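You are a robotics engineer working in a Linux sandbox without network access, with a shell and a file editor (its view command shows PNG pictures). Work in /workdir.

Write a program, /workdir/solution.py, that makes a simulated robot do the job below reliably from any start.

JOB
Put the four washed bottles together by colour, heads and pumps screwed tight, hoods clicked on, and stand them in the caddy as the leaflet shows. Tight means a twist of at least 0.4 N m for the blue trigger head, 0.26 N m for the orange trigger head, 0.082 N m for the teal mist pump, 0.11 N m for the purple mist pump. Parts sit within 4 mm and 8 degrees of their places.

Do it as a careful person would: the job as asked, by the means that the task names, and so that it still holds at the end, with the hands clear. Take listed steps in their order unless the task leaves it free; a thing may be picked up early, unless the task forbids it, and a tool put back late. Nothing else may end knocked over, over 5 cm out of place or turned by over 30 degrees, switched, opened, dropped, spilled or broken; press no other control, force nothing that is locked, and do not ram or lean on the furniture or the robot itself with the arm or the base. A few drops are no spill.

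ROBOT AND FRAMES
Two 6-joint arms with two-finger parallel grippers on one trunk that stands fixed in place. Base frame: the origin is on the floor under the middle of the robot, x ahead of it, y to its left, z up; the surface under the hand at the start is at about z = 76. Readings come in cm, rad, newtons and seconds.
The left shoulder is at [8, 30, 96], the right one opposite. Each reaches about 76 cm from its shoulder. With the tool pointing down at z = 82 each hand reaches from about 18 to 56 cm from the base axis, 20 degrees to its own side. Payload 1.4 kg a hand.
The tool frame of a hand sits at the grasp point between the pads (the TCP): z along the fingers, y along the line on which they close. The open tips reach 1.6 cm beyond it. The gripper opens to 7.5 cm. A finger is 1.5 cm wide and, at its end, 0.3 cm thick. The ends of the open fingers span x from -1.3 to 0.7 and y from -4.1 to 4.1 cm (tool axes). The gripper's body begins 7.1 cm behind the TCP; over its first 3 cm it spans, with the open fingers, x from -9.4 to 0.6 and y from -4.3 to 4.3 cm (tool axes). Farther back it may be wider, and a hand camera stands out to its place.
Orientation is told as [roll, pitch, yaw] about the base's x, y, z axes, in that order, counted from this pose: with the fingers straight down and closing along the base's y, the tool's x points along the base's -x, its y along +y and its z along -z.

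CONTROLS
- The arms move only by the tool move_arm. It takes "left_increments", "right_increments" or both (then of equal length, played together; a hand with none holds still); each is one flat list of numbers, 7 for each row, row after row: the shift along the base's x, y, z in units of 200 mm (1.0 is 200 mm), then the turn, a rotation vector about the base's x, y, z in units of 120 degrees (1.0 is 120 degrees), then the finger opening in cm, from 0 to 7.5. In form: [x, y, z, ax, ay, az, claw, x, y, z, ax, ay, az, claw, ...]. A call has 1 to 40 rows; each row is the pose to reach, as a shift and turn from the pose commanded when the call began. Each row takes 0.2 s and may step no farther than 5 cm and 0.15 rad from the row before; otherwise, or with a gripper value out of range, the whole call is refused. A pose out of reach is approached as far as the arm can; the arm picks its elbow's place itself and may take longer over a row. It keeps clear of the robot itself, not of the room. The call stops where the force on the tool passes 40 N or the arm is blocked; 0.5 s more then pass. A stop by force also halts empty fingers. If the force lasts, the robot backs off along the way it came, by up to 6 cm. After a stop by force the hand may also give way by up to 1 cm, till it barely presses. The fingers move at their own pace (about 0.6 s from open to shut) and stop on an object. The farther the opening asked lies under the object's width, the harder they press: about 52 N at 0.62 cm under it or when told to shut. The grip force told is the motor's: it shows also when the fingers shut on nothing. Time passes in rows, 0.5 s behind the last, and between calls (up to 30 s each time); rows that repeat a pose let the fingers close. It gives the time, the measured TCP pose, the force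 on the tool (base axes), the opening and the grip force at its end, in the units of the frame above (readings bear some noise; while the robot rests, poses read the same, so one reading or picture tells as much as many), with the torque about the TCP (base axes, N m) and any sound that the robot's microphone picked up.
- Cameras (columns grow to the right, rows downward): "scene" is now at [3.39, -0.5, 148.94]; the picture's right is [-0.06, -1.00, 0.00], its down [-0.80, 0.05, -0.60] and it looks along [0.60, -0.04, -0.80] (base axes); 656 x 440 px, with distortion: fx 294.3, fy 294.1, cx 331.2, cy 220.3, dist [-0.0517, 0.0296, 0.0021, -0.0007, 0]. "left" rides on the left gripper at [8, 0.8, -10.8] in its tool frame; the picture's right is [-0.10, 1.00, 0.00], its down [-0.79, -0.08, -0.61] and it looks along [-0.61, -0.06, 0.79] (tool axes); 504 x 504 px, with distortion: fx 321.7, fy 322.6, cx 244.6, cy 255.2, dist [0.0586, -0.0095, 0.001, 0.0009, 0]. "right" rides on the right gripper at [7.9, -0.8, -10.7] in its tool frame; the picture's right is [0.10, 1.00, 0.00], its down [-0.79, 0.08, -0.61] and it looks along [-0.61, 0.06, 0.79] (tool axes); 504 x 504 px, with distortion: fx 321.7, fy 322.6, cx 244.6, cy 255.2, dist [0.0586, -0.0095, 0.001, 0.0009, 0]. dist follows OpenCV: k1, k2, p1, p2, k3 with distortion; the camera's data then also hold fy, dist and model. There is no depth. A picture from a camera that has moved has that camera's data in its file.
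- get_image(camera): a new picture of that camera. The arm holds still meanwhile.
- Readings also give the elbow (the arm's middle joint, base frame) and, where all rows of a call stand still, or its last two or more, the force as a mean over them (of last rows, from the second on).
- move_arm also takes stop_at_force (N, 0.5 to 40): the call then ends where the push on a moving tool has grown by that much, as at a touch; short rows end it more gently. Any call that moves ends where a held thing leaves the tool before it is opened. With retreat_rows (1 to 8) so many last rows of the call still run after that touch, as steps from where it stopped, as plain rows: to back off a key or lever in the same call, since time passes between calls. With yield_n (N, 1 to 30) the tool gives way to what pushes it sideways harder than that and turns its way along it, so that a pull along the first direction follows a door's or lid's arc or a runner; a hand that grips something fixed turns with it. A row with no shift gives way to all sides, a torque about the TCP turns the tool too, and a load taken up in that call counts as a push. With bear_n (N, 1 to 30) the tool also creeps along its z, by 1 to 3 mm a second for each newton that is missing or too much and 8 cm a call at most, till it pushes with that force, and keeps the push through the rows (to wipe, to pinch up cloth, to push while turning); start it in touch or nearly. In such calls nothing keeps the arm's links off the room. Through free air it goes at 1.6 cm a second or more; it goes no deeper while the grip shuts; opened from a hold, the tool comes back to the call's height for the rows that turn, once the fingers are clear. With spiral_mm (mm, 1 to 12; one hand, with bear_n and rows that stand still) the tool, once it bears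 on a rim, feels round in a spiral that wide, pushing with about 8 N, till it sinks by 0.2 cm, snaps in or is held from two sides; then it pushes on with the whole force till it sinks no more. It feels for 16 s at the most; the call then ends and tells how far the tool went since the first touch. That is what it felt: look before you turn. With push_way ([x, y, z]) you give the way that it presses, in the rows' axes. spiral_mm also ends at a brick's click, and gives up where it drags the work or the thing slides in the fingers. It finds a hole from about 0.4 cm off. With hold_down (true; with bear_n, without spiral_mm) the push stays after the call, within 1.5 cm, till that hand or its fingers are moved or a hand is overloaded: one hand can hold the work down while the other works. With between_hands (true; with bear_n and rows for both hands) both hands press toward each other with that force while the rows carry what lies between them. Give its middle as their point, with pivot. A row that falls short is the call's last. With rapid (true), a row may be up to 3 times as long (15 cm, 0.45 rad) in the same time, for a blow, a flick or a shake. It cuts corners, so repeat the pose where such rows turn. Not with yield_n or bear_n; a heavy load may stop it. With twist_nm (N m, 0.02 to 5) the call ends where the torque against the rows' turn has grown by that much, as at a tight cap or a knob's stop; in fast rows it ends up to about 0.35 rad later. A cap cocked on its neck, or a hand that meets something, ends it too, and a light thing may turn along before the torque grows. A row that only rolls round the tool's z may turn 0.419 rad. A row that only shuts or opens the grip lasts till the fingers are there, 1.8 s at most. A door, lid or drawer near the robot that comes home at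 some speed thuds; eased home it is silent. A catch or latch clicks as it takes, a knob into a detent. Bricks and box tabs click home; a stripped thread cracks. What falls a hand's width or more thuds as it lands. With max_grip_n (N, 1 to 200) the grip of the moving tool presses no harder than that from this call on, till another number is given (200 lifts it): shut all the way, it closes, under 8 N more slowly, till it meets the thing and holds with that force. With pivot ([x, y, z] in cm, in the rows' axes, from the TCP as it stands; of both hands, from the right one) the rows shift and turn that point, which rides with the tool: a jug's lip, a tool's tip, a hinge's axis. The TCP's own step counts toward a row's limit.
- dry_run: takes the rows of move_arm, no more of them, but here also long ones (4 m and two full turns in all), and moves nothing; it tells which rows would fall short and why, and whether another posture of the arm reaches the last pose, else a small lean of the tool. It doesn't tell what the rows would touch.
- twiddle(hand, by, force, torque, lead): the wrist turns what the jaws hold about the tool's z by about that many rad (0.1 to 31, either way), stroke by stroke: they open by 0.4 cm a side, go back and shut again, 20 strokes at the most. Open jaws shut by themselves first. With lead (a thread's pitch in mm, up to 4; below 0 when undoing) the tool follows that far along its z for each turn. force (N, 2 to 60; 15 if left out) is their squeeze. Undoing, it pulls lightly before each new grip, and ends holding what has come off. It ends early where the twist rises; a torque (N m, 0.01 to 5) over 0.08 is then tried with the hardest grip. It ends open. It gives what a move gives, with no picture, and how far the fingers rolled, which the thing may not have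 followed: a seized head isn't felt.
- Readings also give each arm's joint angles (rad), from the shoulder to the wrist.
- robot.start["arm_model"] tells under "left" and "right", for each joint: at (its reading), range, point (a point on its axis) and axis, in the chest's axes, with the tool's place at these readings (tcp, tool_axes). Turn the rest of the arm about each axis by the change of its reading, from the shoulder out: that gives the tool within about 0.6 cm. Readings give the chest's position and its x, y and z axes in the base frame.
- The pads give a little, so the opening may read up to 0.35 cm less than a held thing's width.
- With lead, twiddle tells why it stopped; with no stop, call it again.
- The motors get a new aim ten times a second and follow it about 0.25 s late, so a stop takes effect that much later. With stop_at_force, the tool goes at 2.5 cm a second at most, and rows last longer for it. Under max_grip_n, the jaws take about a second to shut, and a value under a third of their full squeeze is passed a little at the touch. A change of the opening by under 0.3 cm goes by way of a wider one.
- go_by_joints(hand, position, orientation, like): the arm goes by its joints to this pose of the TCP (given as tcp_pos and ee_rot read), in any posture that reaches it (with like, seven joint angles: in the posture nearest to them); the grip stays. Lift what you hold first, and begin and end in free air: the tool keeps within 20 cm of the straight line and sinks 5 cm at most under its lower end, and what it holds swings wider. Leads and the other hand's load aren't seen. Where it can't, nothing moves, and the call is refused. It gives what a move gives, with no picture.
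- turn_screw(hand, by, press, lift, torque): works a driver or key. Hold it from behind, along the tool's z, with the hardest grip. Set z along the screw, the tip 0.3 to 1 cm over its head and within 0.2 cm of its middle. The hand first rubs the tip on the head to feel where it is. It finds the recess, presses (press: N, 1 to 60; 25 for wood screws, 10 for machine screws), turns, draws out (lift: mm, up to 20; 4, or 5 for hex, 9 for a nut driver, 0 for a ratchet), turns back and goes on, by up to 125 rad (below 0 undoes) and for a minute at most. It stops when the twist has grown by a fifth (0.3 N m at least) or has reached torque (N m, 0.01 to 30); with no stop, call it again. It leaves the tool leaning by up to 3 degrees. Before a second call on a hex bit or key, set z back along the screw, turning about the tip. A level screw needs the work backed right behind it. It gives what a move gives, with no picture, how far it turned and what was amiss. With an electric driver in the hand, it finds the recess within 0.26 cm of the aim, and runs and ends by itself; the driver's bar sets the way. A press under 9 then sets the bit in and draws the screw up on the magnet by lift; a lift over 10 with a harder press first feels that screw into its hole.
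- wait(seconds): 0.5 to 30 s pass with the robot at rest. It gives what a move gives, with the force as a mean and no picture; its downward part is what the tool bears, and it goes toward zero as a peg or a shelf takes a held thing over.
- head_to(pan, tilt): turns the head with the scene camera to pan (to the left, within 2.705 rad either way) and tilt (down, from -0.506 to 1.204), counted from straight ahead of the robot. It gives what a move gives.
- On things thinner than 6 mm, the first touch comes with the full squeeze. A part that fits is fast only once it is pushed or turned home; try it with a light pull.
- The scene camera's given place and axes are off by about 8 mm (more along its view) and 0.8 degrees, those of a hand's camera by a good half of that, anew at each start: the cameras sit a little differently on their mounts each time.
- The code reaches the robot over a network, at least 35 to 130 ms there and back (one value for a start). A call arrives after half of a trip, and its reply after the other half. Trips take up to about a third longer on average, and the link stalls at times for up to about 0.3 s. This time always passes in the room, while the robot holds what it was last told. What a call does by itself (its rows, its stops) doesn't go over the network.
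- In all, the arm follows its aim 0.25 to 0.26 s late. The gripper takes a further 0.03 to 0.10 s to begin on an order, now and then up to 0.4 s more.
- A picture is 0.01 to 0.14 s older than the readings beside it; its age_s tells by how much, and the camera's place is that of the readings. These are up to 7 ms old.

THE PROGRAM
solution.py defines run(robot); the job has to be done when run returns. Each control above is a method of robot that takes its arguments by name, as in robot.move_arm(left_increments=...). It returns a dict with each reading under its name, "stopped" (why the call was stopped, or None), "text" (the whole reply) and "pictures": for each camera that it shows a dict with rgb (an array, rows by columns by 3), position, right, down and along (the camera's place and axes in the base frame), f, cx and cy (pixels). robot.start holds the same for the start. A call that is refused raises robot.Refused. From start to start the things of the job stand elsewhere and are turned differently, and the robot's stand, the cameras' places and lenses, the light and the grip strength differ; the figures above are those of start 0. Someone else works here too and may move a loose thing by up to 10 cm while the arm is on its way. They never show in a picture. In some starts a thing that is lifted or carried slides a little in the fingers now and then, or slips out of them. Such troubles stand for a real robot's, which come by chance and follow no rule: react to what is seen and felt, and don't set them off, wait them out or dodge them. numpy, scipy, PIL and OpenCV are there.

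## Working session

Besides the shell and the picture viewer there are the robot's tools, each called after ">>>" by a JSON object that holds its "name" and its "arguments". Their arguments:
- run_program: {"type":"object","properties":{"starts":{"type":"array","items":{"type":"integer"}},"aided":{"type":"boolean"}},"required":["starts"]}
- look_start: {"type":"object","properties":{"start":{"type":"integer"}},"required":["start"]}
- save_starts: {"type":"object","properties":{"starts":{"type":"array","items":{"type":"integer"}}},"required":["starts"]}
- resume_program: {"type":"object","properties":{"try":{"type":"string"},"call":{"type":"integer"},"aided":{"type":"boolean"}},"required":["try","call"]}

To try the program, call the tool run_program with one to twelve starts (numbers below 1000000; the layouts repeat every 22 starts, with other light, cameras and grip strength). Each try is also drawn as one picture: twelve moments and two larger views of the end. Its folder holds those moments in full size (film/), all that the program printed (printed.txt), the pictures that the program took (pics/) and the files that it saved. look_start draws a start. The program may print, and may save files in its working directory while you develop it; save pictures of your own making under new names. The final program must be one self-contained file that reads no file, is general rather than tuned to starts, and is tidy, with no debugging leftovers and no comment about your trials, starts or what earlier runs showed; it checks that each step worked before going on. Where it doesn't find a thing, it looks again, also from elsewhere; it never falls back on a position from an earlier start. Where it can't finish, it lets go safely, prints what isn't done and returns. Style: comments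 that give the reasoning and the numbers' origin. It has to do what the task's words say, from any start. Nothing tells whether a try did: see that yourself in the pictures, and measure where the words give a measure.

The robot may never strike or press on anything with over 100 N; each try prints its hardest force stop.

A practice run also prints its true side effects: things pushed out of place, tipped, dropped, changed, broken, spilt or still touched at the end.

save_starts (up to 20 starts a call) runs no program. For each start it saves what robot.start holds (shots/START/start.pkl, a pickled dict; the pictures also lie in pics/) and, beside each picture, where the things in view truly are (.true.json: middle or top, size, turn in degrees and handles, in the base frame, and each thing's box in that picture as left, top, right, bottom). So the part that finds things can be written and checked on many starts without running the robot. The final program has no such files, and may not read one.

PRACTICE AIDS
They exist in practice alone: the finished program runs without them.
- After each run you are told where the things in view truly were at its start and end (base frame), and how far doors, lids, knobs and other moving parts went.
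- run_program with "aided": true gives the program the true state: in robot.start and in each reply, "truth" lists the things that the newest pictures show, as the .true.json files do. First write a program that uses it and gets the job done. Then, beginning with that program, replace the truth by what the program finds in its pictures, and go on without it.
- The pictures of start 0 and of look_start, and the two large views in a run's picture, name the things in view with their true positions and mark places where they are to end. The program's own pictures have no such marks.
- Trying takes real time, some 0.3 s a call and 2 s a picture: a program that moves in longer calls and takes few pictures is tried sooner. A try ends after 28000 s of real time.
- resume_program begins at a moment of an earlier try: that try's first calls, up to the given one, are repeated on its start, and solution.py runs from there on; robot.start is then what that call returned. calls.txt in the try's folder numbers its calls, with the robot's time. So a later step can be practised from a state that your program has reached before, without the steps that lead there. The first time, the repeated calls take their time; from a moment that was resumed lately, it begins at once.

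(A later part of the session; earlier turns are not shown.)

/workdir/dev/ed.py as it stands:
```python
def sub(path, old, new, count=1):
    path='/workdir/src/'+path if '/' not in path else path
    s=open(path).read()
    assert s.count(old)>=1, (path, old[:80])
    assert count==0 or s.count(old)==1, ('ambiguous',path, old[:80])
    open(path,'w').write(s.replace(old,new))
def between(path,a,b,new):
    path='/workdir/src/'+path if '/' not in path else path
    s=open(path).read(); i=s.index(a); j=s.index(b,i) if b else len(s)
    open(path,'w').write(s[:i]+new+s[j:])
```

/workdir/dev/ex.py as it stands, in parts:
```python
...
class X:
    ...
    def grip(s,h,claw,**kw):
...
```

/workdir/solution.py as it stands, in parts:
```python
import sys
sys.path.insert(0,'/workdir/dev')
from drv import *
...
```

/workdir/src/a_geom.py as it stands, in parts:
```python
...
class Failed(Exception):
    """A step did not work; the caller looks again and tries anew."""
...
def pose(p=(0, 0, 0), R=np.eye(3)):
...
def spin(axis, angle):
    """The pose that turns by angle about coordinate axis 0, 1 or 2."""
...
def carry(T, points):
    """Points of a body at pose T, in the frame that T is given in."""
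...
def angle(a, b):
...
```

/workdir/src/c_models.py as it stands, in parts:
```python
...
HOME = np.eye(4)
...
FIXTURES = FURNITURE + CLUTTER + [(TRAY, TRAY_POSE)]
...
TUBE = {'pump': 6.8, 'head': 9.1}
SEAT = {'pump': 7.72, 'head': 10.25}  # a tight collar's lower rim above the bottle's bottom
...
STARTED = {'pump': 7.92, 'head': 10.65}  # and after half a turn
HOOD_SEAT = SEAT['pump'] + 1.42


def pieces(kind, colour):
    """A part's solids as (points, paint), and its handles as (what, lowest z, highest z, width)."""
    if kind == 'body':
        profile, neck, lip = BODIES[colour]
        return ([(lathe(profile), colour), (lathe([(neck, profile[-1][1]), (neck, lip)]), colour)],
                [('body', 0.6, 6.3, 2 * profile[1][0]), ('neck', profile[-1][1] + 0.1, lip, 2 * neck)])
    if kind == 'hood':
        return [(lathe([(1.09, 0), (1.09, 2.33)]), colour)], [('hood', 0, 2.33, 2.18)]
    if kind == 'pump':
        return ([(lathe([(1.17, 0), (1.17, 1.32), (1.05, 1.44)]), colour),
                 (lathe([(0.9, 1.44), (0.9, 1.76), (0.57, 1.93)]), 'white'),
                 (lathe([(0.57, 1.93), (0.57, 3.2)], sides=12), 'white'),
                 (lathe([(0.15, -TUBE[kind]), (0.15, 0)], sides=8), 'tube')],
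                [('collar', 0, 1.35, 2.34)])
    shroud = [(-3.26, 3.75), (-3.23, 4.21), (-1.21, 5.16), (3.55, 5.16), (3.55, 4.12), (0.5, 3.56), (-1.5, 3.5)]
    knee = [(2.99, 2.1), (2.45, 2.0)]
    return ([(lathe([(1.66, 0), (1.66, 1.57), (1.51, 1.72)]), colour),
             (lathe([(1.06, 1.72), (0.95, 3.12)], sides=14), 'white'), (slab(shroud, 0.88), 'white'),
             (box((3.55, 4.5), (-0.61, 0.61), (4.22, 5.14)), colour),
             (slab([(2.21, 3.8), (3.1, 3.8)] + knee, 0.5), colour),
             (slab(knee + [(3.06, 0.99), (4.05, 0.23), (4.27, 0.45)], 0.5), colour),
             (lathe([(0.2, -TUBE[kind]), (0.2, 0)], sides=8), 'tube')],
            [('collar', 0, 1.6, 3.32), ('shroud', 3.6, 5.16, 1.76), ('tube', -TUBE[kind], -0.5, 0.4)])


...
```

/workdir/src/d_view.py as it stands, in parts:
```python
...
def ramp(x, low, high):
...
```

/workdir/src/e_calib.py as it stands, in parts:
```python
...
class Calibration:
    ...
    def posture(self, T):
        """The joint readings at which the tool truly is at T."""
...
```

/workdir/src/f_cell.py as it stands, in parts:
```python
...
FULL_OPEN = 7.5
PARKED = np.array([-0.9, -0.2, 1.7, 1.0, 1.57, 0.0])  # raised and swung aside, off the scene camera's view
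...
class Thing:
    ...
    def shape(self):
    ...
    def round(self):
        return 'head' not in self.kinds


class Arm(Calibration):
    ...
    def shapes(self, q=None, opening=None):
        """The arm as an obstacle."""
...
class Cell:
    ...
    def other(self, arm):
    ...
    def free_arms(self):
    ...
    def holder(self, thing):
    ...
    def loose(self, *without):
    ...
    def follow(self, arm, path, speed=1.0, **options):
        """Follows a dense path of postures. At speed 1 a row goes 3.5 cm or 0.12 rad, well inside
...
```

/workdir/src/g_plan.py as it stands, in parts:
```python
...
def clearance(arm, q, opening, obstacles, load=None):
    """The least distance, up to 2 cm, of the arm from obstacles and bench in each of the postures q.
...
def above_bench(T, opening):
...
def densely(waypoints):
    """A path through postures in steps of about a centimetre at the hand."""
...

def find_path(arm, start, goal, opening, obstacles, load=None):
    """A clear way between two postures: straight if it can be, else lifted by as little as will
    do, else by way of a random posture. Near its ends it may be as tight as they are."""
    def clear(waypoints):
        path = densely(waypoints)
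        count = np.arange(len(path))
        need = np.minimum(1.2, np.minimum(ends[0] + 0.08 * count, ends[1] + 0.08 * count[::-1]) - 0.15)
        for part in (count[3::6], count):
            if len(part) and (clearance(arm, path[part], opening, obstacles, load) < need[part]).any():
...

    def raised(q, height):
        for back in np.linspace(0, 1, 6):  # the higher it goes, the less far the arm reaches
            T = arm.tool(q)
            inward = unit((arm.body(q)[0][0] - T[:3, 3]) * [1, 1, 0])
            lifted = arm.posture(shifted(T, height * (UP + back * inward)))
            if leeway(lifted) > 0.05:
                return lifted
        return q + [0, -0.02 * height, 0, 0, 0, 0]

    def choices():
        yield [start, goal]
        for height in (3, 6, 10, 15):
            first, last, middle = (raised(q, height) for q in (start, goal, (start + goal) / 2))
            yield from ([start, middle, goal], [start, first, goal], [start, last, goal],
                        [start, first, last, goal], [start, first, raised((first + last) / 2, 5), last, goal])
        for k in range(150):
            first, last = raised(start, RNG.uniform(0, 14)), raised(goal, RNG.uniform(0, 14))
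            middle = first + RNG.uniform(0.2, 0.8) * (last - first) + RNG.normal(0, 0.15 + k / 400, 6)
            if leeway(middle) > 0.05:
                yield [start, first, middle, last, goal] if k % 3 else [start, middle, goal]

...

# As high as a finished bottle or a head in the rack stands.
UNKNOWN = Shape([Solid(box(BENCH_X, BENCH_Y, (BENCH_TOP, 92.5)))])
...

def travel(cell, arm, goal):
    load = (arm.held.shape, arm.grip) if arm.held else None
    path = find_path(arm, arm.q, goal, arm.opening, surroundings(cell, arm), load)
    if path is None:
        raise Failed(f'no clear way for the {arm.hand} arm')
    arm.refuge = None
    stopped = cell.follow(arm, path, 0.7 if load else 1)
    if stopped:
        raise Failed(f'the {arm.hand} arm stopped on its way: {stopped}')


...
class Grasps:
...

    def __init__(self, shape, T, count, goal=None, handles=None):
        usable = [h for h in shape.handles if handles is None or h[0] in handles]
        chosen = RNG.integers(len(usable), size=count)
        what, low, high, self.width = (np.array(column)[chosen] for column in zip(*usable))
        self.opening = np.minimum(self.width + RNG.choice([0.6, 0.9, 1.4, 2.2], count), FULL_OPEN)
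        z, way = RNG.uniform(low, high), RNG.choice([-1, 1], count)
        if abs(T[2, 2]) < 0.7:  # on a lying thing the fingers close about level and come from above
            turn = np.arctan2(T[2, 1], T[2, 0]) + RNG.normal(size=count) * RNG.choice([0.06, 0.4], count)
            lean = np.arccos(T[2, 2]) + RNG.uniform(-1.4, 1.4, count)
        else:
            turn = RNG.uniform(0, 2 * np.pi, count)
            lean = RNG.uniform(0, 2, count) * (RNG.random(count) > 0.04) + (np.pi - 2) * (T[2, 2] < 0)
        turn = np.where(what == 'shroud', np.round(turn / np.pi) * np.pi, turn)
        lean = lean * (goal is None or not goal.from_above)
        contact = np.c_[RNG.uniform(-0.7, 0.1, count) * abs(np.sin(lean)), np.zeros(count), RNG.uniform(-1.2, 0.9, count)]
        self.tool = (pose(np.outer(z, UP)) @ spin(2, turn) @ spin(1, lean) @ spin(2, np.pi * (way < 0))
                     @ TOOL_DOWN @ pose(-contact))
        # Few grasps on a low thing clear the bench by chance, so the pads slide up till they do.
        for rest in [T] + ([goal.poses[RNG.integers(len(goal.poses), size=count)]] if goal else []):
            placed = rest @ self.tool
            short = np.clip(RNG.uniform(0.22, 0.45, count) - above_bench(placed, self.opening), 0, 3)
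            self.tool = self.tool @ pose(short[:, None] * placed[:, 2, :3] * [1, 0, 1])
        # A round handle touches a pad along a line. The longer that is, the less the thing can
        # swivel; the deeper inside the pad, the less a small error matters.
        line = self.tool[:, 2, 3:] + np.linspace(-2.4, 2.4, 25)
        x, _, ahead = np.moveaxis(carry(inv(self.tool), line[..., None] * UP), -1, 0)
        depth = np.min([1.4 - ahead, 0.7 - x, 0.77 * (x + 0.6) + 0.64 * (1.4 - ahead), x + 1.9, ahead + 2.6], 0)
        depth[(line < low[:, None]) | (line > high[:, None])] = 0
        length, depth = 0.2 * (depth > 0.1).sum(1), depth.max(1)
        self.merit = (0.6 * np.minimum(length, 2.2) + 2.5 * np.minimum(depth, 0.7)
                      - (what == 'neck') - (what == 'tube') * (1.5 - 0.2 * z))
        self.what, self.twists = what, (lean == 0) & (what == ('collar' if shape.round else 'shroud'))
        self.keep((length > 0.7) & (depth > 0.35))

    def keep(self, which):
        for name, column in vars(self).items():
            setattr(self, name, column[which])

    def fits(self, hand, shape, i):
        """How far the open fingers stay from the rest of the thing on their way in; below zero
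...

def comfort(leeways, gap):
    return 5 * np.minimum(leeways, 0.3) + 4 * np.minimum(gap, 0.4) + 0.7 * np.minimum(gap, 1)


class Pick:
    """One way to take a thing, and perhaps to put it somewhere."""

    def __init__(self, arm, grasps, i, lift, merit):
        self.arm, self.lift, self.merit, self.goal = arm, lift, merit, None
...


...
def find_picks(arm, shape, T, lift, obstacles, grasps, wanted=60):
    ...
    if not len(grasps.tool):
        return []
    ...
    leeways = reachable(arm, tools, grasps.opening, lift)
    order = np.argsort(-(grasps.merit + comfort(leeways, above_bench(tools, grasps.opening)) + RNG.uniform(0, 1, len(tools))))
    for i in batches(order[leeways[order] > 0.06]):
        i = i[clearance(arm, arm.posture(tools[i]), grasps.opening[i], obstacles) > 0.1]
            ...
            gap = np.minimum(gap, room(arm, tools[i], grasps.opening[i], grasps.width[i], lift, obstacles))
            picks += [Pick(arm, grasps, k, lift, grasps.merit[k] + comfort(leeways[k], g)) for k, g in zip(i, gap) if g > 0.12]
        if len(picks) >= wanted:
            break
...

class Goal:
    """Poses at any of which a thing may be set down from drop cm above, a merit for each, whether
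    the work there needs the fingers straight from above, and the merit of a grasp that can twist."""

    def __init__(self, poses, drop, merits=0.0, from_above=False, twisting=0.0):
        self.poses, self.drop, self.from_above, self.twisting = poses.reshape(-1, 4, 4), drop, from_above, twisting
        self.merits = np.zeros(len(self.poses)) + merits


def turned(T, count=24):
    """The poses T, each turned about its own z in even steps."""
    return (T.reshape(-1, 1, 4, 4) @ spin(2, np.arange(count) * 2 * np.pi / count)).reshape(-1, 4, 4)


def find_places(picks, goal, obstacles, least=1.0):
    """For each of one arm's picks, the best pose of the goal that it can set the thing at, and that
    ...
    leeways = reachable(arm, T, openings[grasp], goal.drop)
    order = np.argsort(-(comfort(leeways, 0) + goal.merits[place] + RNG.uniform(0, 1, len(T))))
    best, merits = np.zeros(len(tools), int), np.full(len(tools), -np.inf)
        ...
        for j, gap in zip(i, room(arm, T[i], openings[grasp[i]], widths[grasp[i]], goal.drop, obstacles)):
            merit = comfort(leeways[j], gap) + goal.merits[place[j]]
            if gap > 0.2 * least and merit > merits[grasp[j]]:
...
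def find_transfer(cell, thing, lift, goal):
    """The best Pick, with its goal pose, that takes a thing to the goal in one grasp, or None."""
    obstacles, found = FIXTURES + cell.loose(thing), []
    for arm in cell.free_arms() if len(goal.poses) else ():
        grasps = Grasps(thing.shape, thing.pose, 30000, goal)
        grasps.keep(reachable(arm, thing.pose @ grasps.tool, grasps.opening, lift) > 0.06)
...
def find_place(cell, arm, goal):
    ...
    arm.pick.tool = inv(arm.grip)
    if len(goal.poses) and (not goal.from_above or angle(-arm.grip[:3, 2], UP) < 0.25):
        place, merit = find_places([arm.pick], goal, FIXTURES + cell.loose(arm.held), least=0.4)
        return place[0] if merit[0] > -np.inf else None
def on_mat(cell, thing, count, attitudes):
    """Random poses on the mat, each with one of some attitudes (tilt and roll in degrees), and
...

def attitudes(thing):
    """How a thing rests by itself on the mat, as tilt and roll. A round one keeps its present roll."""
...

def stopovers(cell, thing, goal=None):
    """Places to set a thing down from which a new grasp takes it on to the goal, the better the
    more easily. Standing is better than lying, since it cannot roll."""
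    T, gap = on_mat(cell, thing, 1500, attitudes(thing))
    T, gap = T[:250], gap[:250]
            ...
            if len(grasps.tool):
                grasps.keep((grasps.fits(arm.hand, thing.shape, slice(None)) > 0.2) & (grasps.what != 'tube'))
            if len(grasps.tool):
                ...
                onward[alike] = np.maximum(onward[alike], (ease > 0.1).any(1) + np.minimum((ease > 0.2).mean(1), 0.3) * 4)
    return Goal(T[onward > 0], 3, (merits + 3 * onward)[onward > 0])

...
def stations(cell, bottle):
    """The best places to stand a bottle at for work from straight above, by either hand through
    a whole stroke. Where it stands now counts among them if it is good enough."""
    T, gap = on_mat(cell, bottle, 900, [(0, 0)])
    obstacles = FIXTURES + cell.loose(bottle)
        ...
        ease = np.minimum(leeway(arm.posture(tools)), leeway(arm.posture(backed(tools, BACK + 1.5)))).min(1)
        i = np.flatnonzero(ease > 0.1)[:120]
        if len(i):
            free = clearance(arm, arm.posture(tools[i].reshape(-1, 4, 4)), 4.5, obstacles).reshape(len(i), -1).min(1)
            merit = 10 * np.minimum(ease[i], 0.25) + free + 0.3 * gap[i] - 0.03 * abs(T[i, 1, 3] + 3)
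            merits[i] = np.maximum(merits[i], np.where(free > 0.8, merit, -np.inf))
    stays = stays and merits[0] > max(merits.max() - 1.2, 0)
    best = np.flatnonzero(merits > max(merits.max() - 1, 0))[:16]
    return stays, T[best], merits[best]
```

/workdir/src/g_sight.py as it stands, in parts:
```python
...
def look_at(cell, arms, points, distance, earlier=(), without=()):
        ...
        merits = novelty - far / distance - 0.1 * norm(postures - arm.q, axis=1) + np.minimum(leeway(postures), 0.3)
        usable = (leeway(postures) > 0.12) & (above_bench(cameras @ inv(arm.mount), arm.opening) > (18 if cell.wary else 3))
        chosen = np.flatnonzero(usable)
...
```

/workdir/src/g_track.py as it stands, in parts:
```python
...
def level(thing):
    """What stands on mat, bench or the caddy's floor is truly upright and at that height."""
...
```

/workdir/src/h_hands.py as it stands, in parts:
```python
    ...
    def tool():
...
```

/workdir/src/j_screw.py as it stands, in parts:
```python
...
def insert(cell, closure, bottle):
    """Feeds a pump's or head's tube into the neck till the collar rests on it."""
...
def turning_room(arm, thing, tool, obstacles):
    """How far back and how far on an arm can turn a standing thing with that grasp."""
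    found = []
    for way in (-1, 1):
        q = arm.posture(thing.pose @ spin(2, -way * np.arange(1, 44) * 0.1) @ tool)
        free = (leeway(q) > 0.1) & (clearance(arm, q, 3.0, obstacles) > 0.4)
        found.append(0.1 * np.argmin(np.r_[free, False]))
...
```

View /workdir/v/a.png

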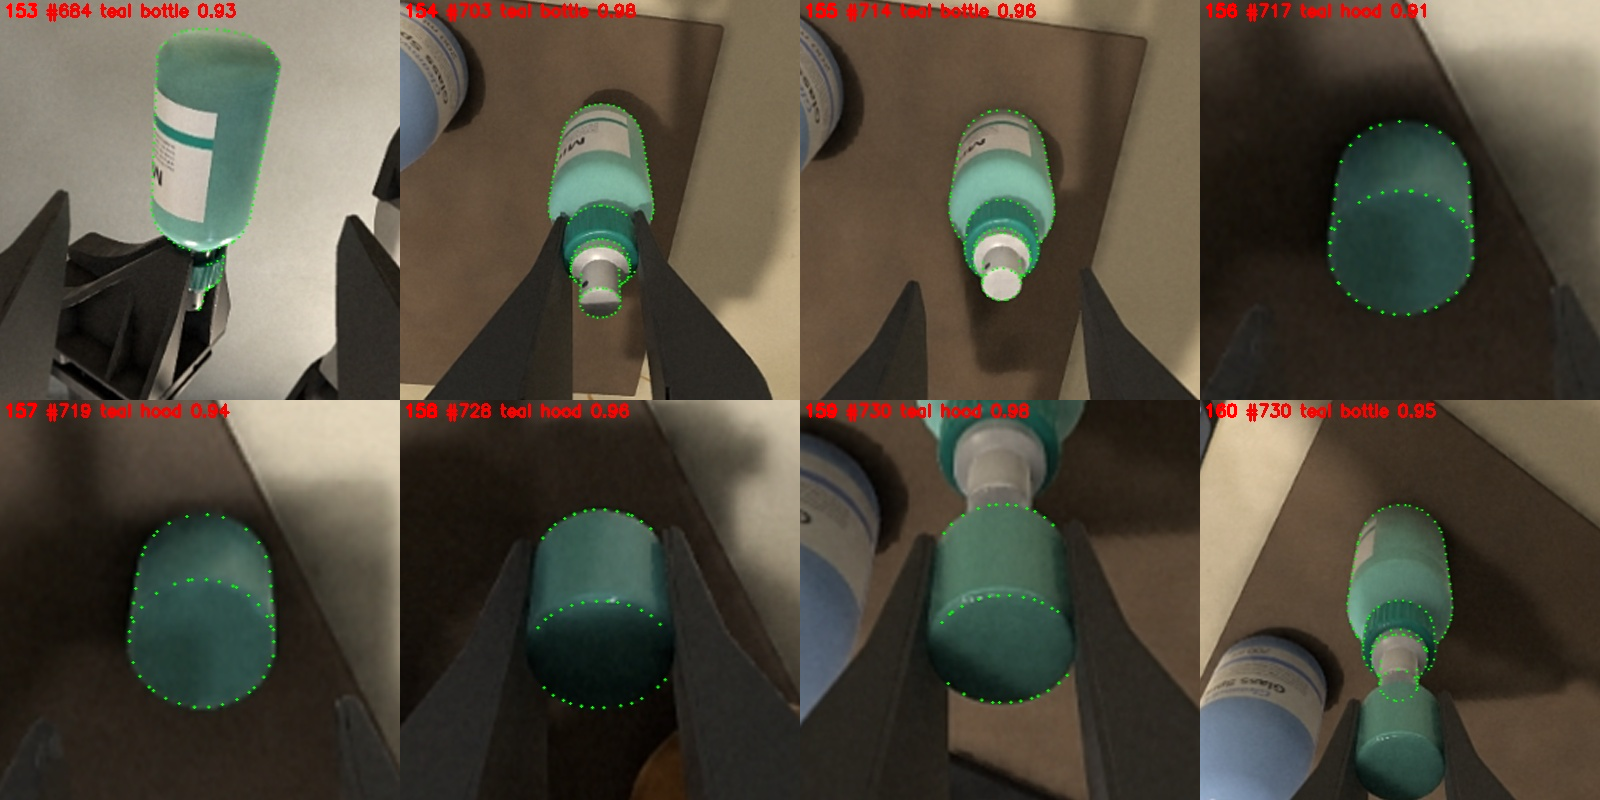

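```bash
cd /workdir; cp -r src src_bak1; cat > /tmp/e1.py <<'EOF'
import sys; sys.path.insert(0,'/workdir/dev')
from ed import *
# ---- models: the nozzle as a handle
sub('c_models.py',"""HOOD_SEAT = SEAT['pump'] + 1.42
""","""HOOD_SEAT = SEAT['pump'] + 1.42
# Handles run along a part's axis; only a nozzle runs along the z of this frame.
NOZZLE = pose(4.68 * UP) @ spin(1, np.pi / 2) @ spin(2, np.pi / 2)
MAKESHIFT = ('tube', 'nozzle')  # handles that are good for getting a part out, but not for fitting it
""")
sub('c_models.py',"('tube', -TUBE[kind], -0.5, 0.4)])","('tube', -TUBE[kind], -0.5, 0.4),\n             ('nozzle', 3.4, 4.5, 1.0)])")
sub('f_cell.py',"""        return 'head' not in self.kinds
""","""        return self.shape.round
""")
# ---- paths
between('g_plan.py',"def find_path(","    def raised(",'''def find_path(arm, start, goal, opening, obstacles, load, margin, ceiling):
    """A way between two postures that keeps a margin from obstacles: straight if it can be, else
    lifted by as little as will do, else by way of a random posture. Near its ends it may be as tight
    as they are; away from them the hand stays more than ceiling above the bench."""
    def clear(waypoints):
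        path = densely(waypoints)
        count, T = np.arange(len(path)), arm.tool(path)
        height, aside = above_bench(T, opening), norm(T[:, None, :2, 3] - T[[0, -1], :2, 3], axis=2)
        if (height < np.minimum(ceiling, (height[[0, -1]] + 1.2 * aside).min(1) - 2)).any():
            return None
        need = np.minimum(margin, np.minimum(ends[0] + 0.06 * margin * count, ends[1] + 0.06 * margin * count[::-1]) - 0.15)
        for part in (count[3::6], count):
            if len(part) and (clearance(arm, path[part], opening, obstacles, load) < need[part]).any():
                return None
        return path

''')
sub('g_plan.py',"for height in (3, 6, 10, 15):","for height in (3, 6, 10, 15, 20):")
between('g_plan.py',"# As high as a finished bottle","    arm.refuge = None\n",'''TALLEST = 16.5  # a finished bottle or a head in the rack stands no higher above the bench


def surroundings(cell, arm):
    return FIXTURES + cell.loose(arm.held) + cell.other(arm).shapes()


def travel(cell, arm, goal):
    """While something is lost it may stand anywhere, so the hand then goes over the top if it can."""
    load, obstacles = (arm.held.shape, arm.grip) if arm.held else None, surroundings(cell, arm)
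    for margin, ceiling in [(1.2, TALLEST)] * cell.wary + [(1.2, 0), (0.4, 0)]:
        path = find_path(arm, arm.q, goal, arm.opening, obstacles, load, margin, ceiling)
        if path is not None:
            break
    else:
        raise Failed(f'no clear way for the {arm.hand} arm')
''')
sub('g_plan.py',"stopped = cell.follow(arm, path, 0.7 if load else 1)","stopped = cell.follow(arm, path, 0.4 if margin < 1 else 0.7 if load else 1)")
sub('g_sight.py',"> (18 if cell.wary else 3))","> (TALLEST + 1.5 if cell.wary else 3))")
# ---- grasps
between('g_plan.py',"    def __init__(self, shape, T, count, goal=None, handles=None):","    def keep(self",'''    def __init__(self, shape, T, count, goal=None, handles=None):
        usable = [h for h in shape.handles if (handles is None or h[0] in handles) and (goal is None or goal.allows(h[0]))]
        chosen = RNG.integers(len(usable), size=count)
        what, low, high, self.width = (np.array(column)[chosen] for column in zip(*usable))
        frame = np.where((what == 'nozzle')[:, None, None], NOZZLE, HOME)
        self.opening = np.minimum(self.width + RNG.choice([0.6, 0.9, 1.4, 2.2], count), FULL_OPEN)
        z, way, up = RNG.uniform(low, high), RNG.choice([-1, 1], count), (T[2, :3] @ frame[:, :3, :3]).T
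        # On a lying handle the fingers close about level and come from above.
        turn, lean = np.where(abs(up[2]) < 0.7, [
            np.arctan2(up[1], up[0]) + RNG.normal(size=count) * RNG.choice([0.06, 0.4], count),
            np.arccos(up[2].clip(-1, 1)) + RNG.uniform(-1.4, 1.4, count)
        ], [RNG.uniform(0, 2 * np.pi, count),
            RNG.uniform(0, 2, count) * (RNG.random(count) > 0.04) + (np.pi - 2) * (up[2] < 0)])
        turn = np.where(np.isin(what, ('shroud', 'nozzle')), np.round(turn / np.pi) * np.pi, turn)  # flat sides
        lean = lean * (goal is None or not goal.from_above)
        contact = np.c_[RNG.uniform(-0.7, 0.1, count) * abs(np.sin(lean)), np.zeros(count), RNG.uniform(-1.2, 0.9, count)]
        self.tool = (frame @ pose(np.outer(z, UP)) @ spin(2, turn) @ spin(1, lean) @ spin(2, np.pi * (way < 0))
                     @ TOOL_DOWN @ pose(-contact))
        # Few grasps on a low thing clear the bench by chance, so the pads slide up till they do.
        for rest in [T] + ([goal.poses[RNG.integers(len(goal.poses), size=count)]] if goal else []):
            placed = rest @ self.tool
            short = np.clip(RNG.uniform(0.22, 0.45, count) - above_bench(placed, self.opening), 0, 3)
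            self.tool = self.tool @ pose(short[:, None] * placed[:, 2, :3] * [1, 0, 1])
        # A round handle touches a pad along a line. The longer that is, the less the thing can
        # swivel; the deeper inside the pad, the less a small error matters.
        on_handle = inv(frame) @ self.tool
        line = on_handle[:, 2, 3:] + np.linspace(-2.4, 2.4, 25)
        x, _, ahead = np.moveaxis(carry(inv(on_handle), line[..., None] * UP), -1, 0)
        depth = np.min([1.4 - ahead, 0.7 - x, 0.77 * (x + 0.6) + 0.64 * (1.4 - ahead), x + 1.9, ahead + 2.6], 0)
        depth[(line < low[:, None]) | (line > high[:, None])] = 0
        length, depth = 0.2 * (depth > 0.1).sum(1), depth.max(1)
        self.merit = (0.6 * np.minimum(length, 2.2) + 2.5 * np.minimum(depth, 0.7)
                      - (what == 'neck') - (what == 'tube') * (1.5 - 0.2 * z) - 0.5 * (what == 'nozzle'))
        self.what, self.twists = what, (lean == 0) & (what == ('collar' if shape.round else 'shroud'))
        self.keep((length > 0.7) & (depth > 0.35))

''')
between('g_plan.py',"def comfort(","class Pick",'''def comfort(arm, T, leeways, gap):
    """The merit of tool poses. Across the body the readings err most, and a camera that looks
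    upward sees no furniture to put that right."""
    across = -SIDE[arm.hand] * (inv(arm.base) @ T)[..., 1, 3]
    return (5 * np.minimum(leeways, 0.3) + 4 * np.minimum(gap, 0.4) + 0.7 * np.minimum(gap, 1)
            - 0.07 * np.maximum(across, 0) - 1.5 * ramp((T @ arm.mount)[..., 2, 2], -0.55, 0.1))


''')
sub('g_plan.py',"""    order = np.argsort(-(grasps.merit + comfort(leeways, above_bench(tools, grasps.opening)) + RNG.uniform(0, 1, len(tools))))
""","""    hopes = grasps.merit + comfort(arm, tools, leeways, above_bench(tools, grasps.opening))
    order = np.argsort(-hopes - RNG.uniform(0, 1, len(tools)))
""")
sub('g_plan.py',"""            picks += [Pick(arm, grasps, k, lift, grasps.merit[k] + comfort(leeways[k], g)) for k, g in zip(i, gap) if g > 0.12]
""","""            merits = grasps.merit[i] + comfort(arm, tools[i], leeways[i], gap)
            picks += [Pick(arm, grasps, k, lift, merit) for k, merit in zip(i[gap > 0.15], merits[gap > 0.15])]
""")
between('g_plan.py',"class Goal:","def turned(",'''class Goal:
    """Poses at any of which a thing may be set down from drop cm above, with a merit for each. The
    work there may need the fingers straight from above, or gain by a grasp that can twist. For a
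    mere stopover any handle will do."""

    def __init__(self, poses, drop, merits=0.0, from_above=False, twisting=0.0, stopover=False):
        self.poses, self.drop = poses.reshape(-1, 4, 4), drop
        self.merits = np.zeros(len(self.poses)) + merits
        self.from_above, self.twisting, self.stopover = from_above, twisting, stopover

    def allows(self, handle):
        return self.stopover or handle not in MAKESHIFT


''')
sub('g_plan.py',"-(comfort(leeways, 0) + goal.merits[place]","-(comfort(arm, T, leeways, 0) + goal.merits[place]")
sub('g_plan.py',"merit = comfort(leeways[j], gap) + goal.merits[place[j]]","merit = comfort(arm, T[j], leeways[j], gap) + goal.merits[place[j]]")
sub('g_plan.py',"""    obstacles, found = FIXTURES + cell.loose(thing), []
    for arm in cell.free_arms() if len(goal.poses) else ():
""","""    found = []
    for arm in cell.free_arms() if len(goal.poses) else ():
        obstacles = standing_by(cell, arm, thing)
""")
sub('g_plan.py',"""def travel(cell""",'''def standing_by(cell, arm, *without):
    """What stands round an arm once the other one is parked."""
    return FIXTURES + cell.loose(*without) + cell.other(arm).shapes(PARKED)


def travel(cell''')
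sub('g_plan.py',"""    if len(goal.poses) and (not goal.from_above or angle(-arm.grip[:3, 2], UP) < 0.25):
        place, merit = find_places([arm.pick], goal, FIXTURES + cell.loose(arm.held), least=0.4)""","""    if len(goal.poses) and goal.allows(arm.pick.what) and (not goal.from_above or angle(-arm.grip[:3, 2], UP) < 0.25):
        place, merit = find_places([arm.pick], goal, standing_by(cell, arm, arm.held), least=0.4)""")
between('g_plan.py',"def attitudes(","def stopovers(",'''def attitudes(cell, thing):
    """How a thing rests by itself on the mat, as tilt and roll. A round one lies on any side: it
    keeps its present roll, or takes one at which the fingers that hold it are level."""
    arm = cell.holder(thing)
    if not thing.round:
        rolls = [-90, 90]
    elif arm:
        rolls = np.arctan2(*arm.grip[1, :2]) / DEG + np.array([0, 180])
    else:
        rolls = [np.arctan2(thing.pose[2, 1], -thing.pose[2, 0]) / DEG]
    return [(102 if thing.kinds == ('head',) else 90, roll) for roll in rolls] + [(0, 0)] * (thing.kinds[0] not in TUBE)


''')
sub('g_plan.py',"on_mat(cell, thing, 1500, attitudes(thing))","on_mat(cell, thing, 1500, attitudes(cell, thing))")
sub('g_plan.py',"(merits + 3 * onward)[onward > 0])","(merits + 3 * onward)[onward > 0], stopover=True)")
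sub('g_plan.py',"""                grasps.keep((grasps.fits(arm.hand, thing.shape, slice(None)) > 0.2) & (grasps.what != 'tube'))""","""                grasps.keep((grasps.fits(arm.hand, thing.shape, slice(None)) > 0.2) & ~np.isin(grasps.what, MAKESHIFT))""")
sub('g_plan.py','''    """The best places to stand a bottle at for work from straight above, by either hand through
    a whole stroke. Where it stands now counts among them if it is good enough."""
    T, gap = on_mat(cell, bottle, 900, [(0, 0)])''','''    """Places all along the mat to stand a bottle at for work from straight above, by either hand
    through a whole stroke, with their merits, and whether the first is where it stands already."""
    T, gap = on_mat(cell, bottle, 1200, [(0, 0)])''')
between('g_plan.py',"        i = np.flatnonzero(ease > 0.1)[:120]",None,'''        i = np.flatnonzero(ease > 0.1)[:120]
        if len(i):
            free = clearance(arm, arm.posture(tools[i].reshape(-1, 4, 4)), 4.5, obstacles).reshape(len(i), -1).min(1)
            merit = 10 * np.minimum(ease[i], 0.25) + free + 0.3 * gap[i] - 0.01 * abs(T[i, 1, 3] + 3)
            merits[i] = np.maximum(merits[i], np.where(free > 0.8, merit, -np.inf))
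    good = merits > max(merits.max() - 1.6, 0)
    stays = stays and good[0]
    merits[0] += 2.5 * stays  # what moving it would cost
    order = np.argsort(-merits)[:good.sum()]
    best = order[np.sort(np.unique(T[order, 1, 3] // 5, return_index=True)[1])]
    if not len(best):
        raise Failed(f'no place to work on the {bottle}')
    return T[best], merits[best], stays
''')
EOF
python /tmp/e1.py; grep -n "UNKNOWN\|surroundings(" src/*.py
```

```text
src/g_plan.py:120:def surroundings(cell, arm):
src/g_plan.py:131:    load, obstacles = (arm.held.shape, arm.grip) if arm.held else None, surroundings(cell, arm)
src/g_sight.py:24:        for i in chosen[clearance(arm, postures[chosen], arm.opening, surroundings(cell, arm)) > 1.5] if len(chosen) else ():
src/h_hands.py:27:    gap = np.min([clearance(arm, hovers, o, surroundings(cell, arm)) for o in (opening, arm.opening)], 0)
```

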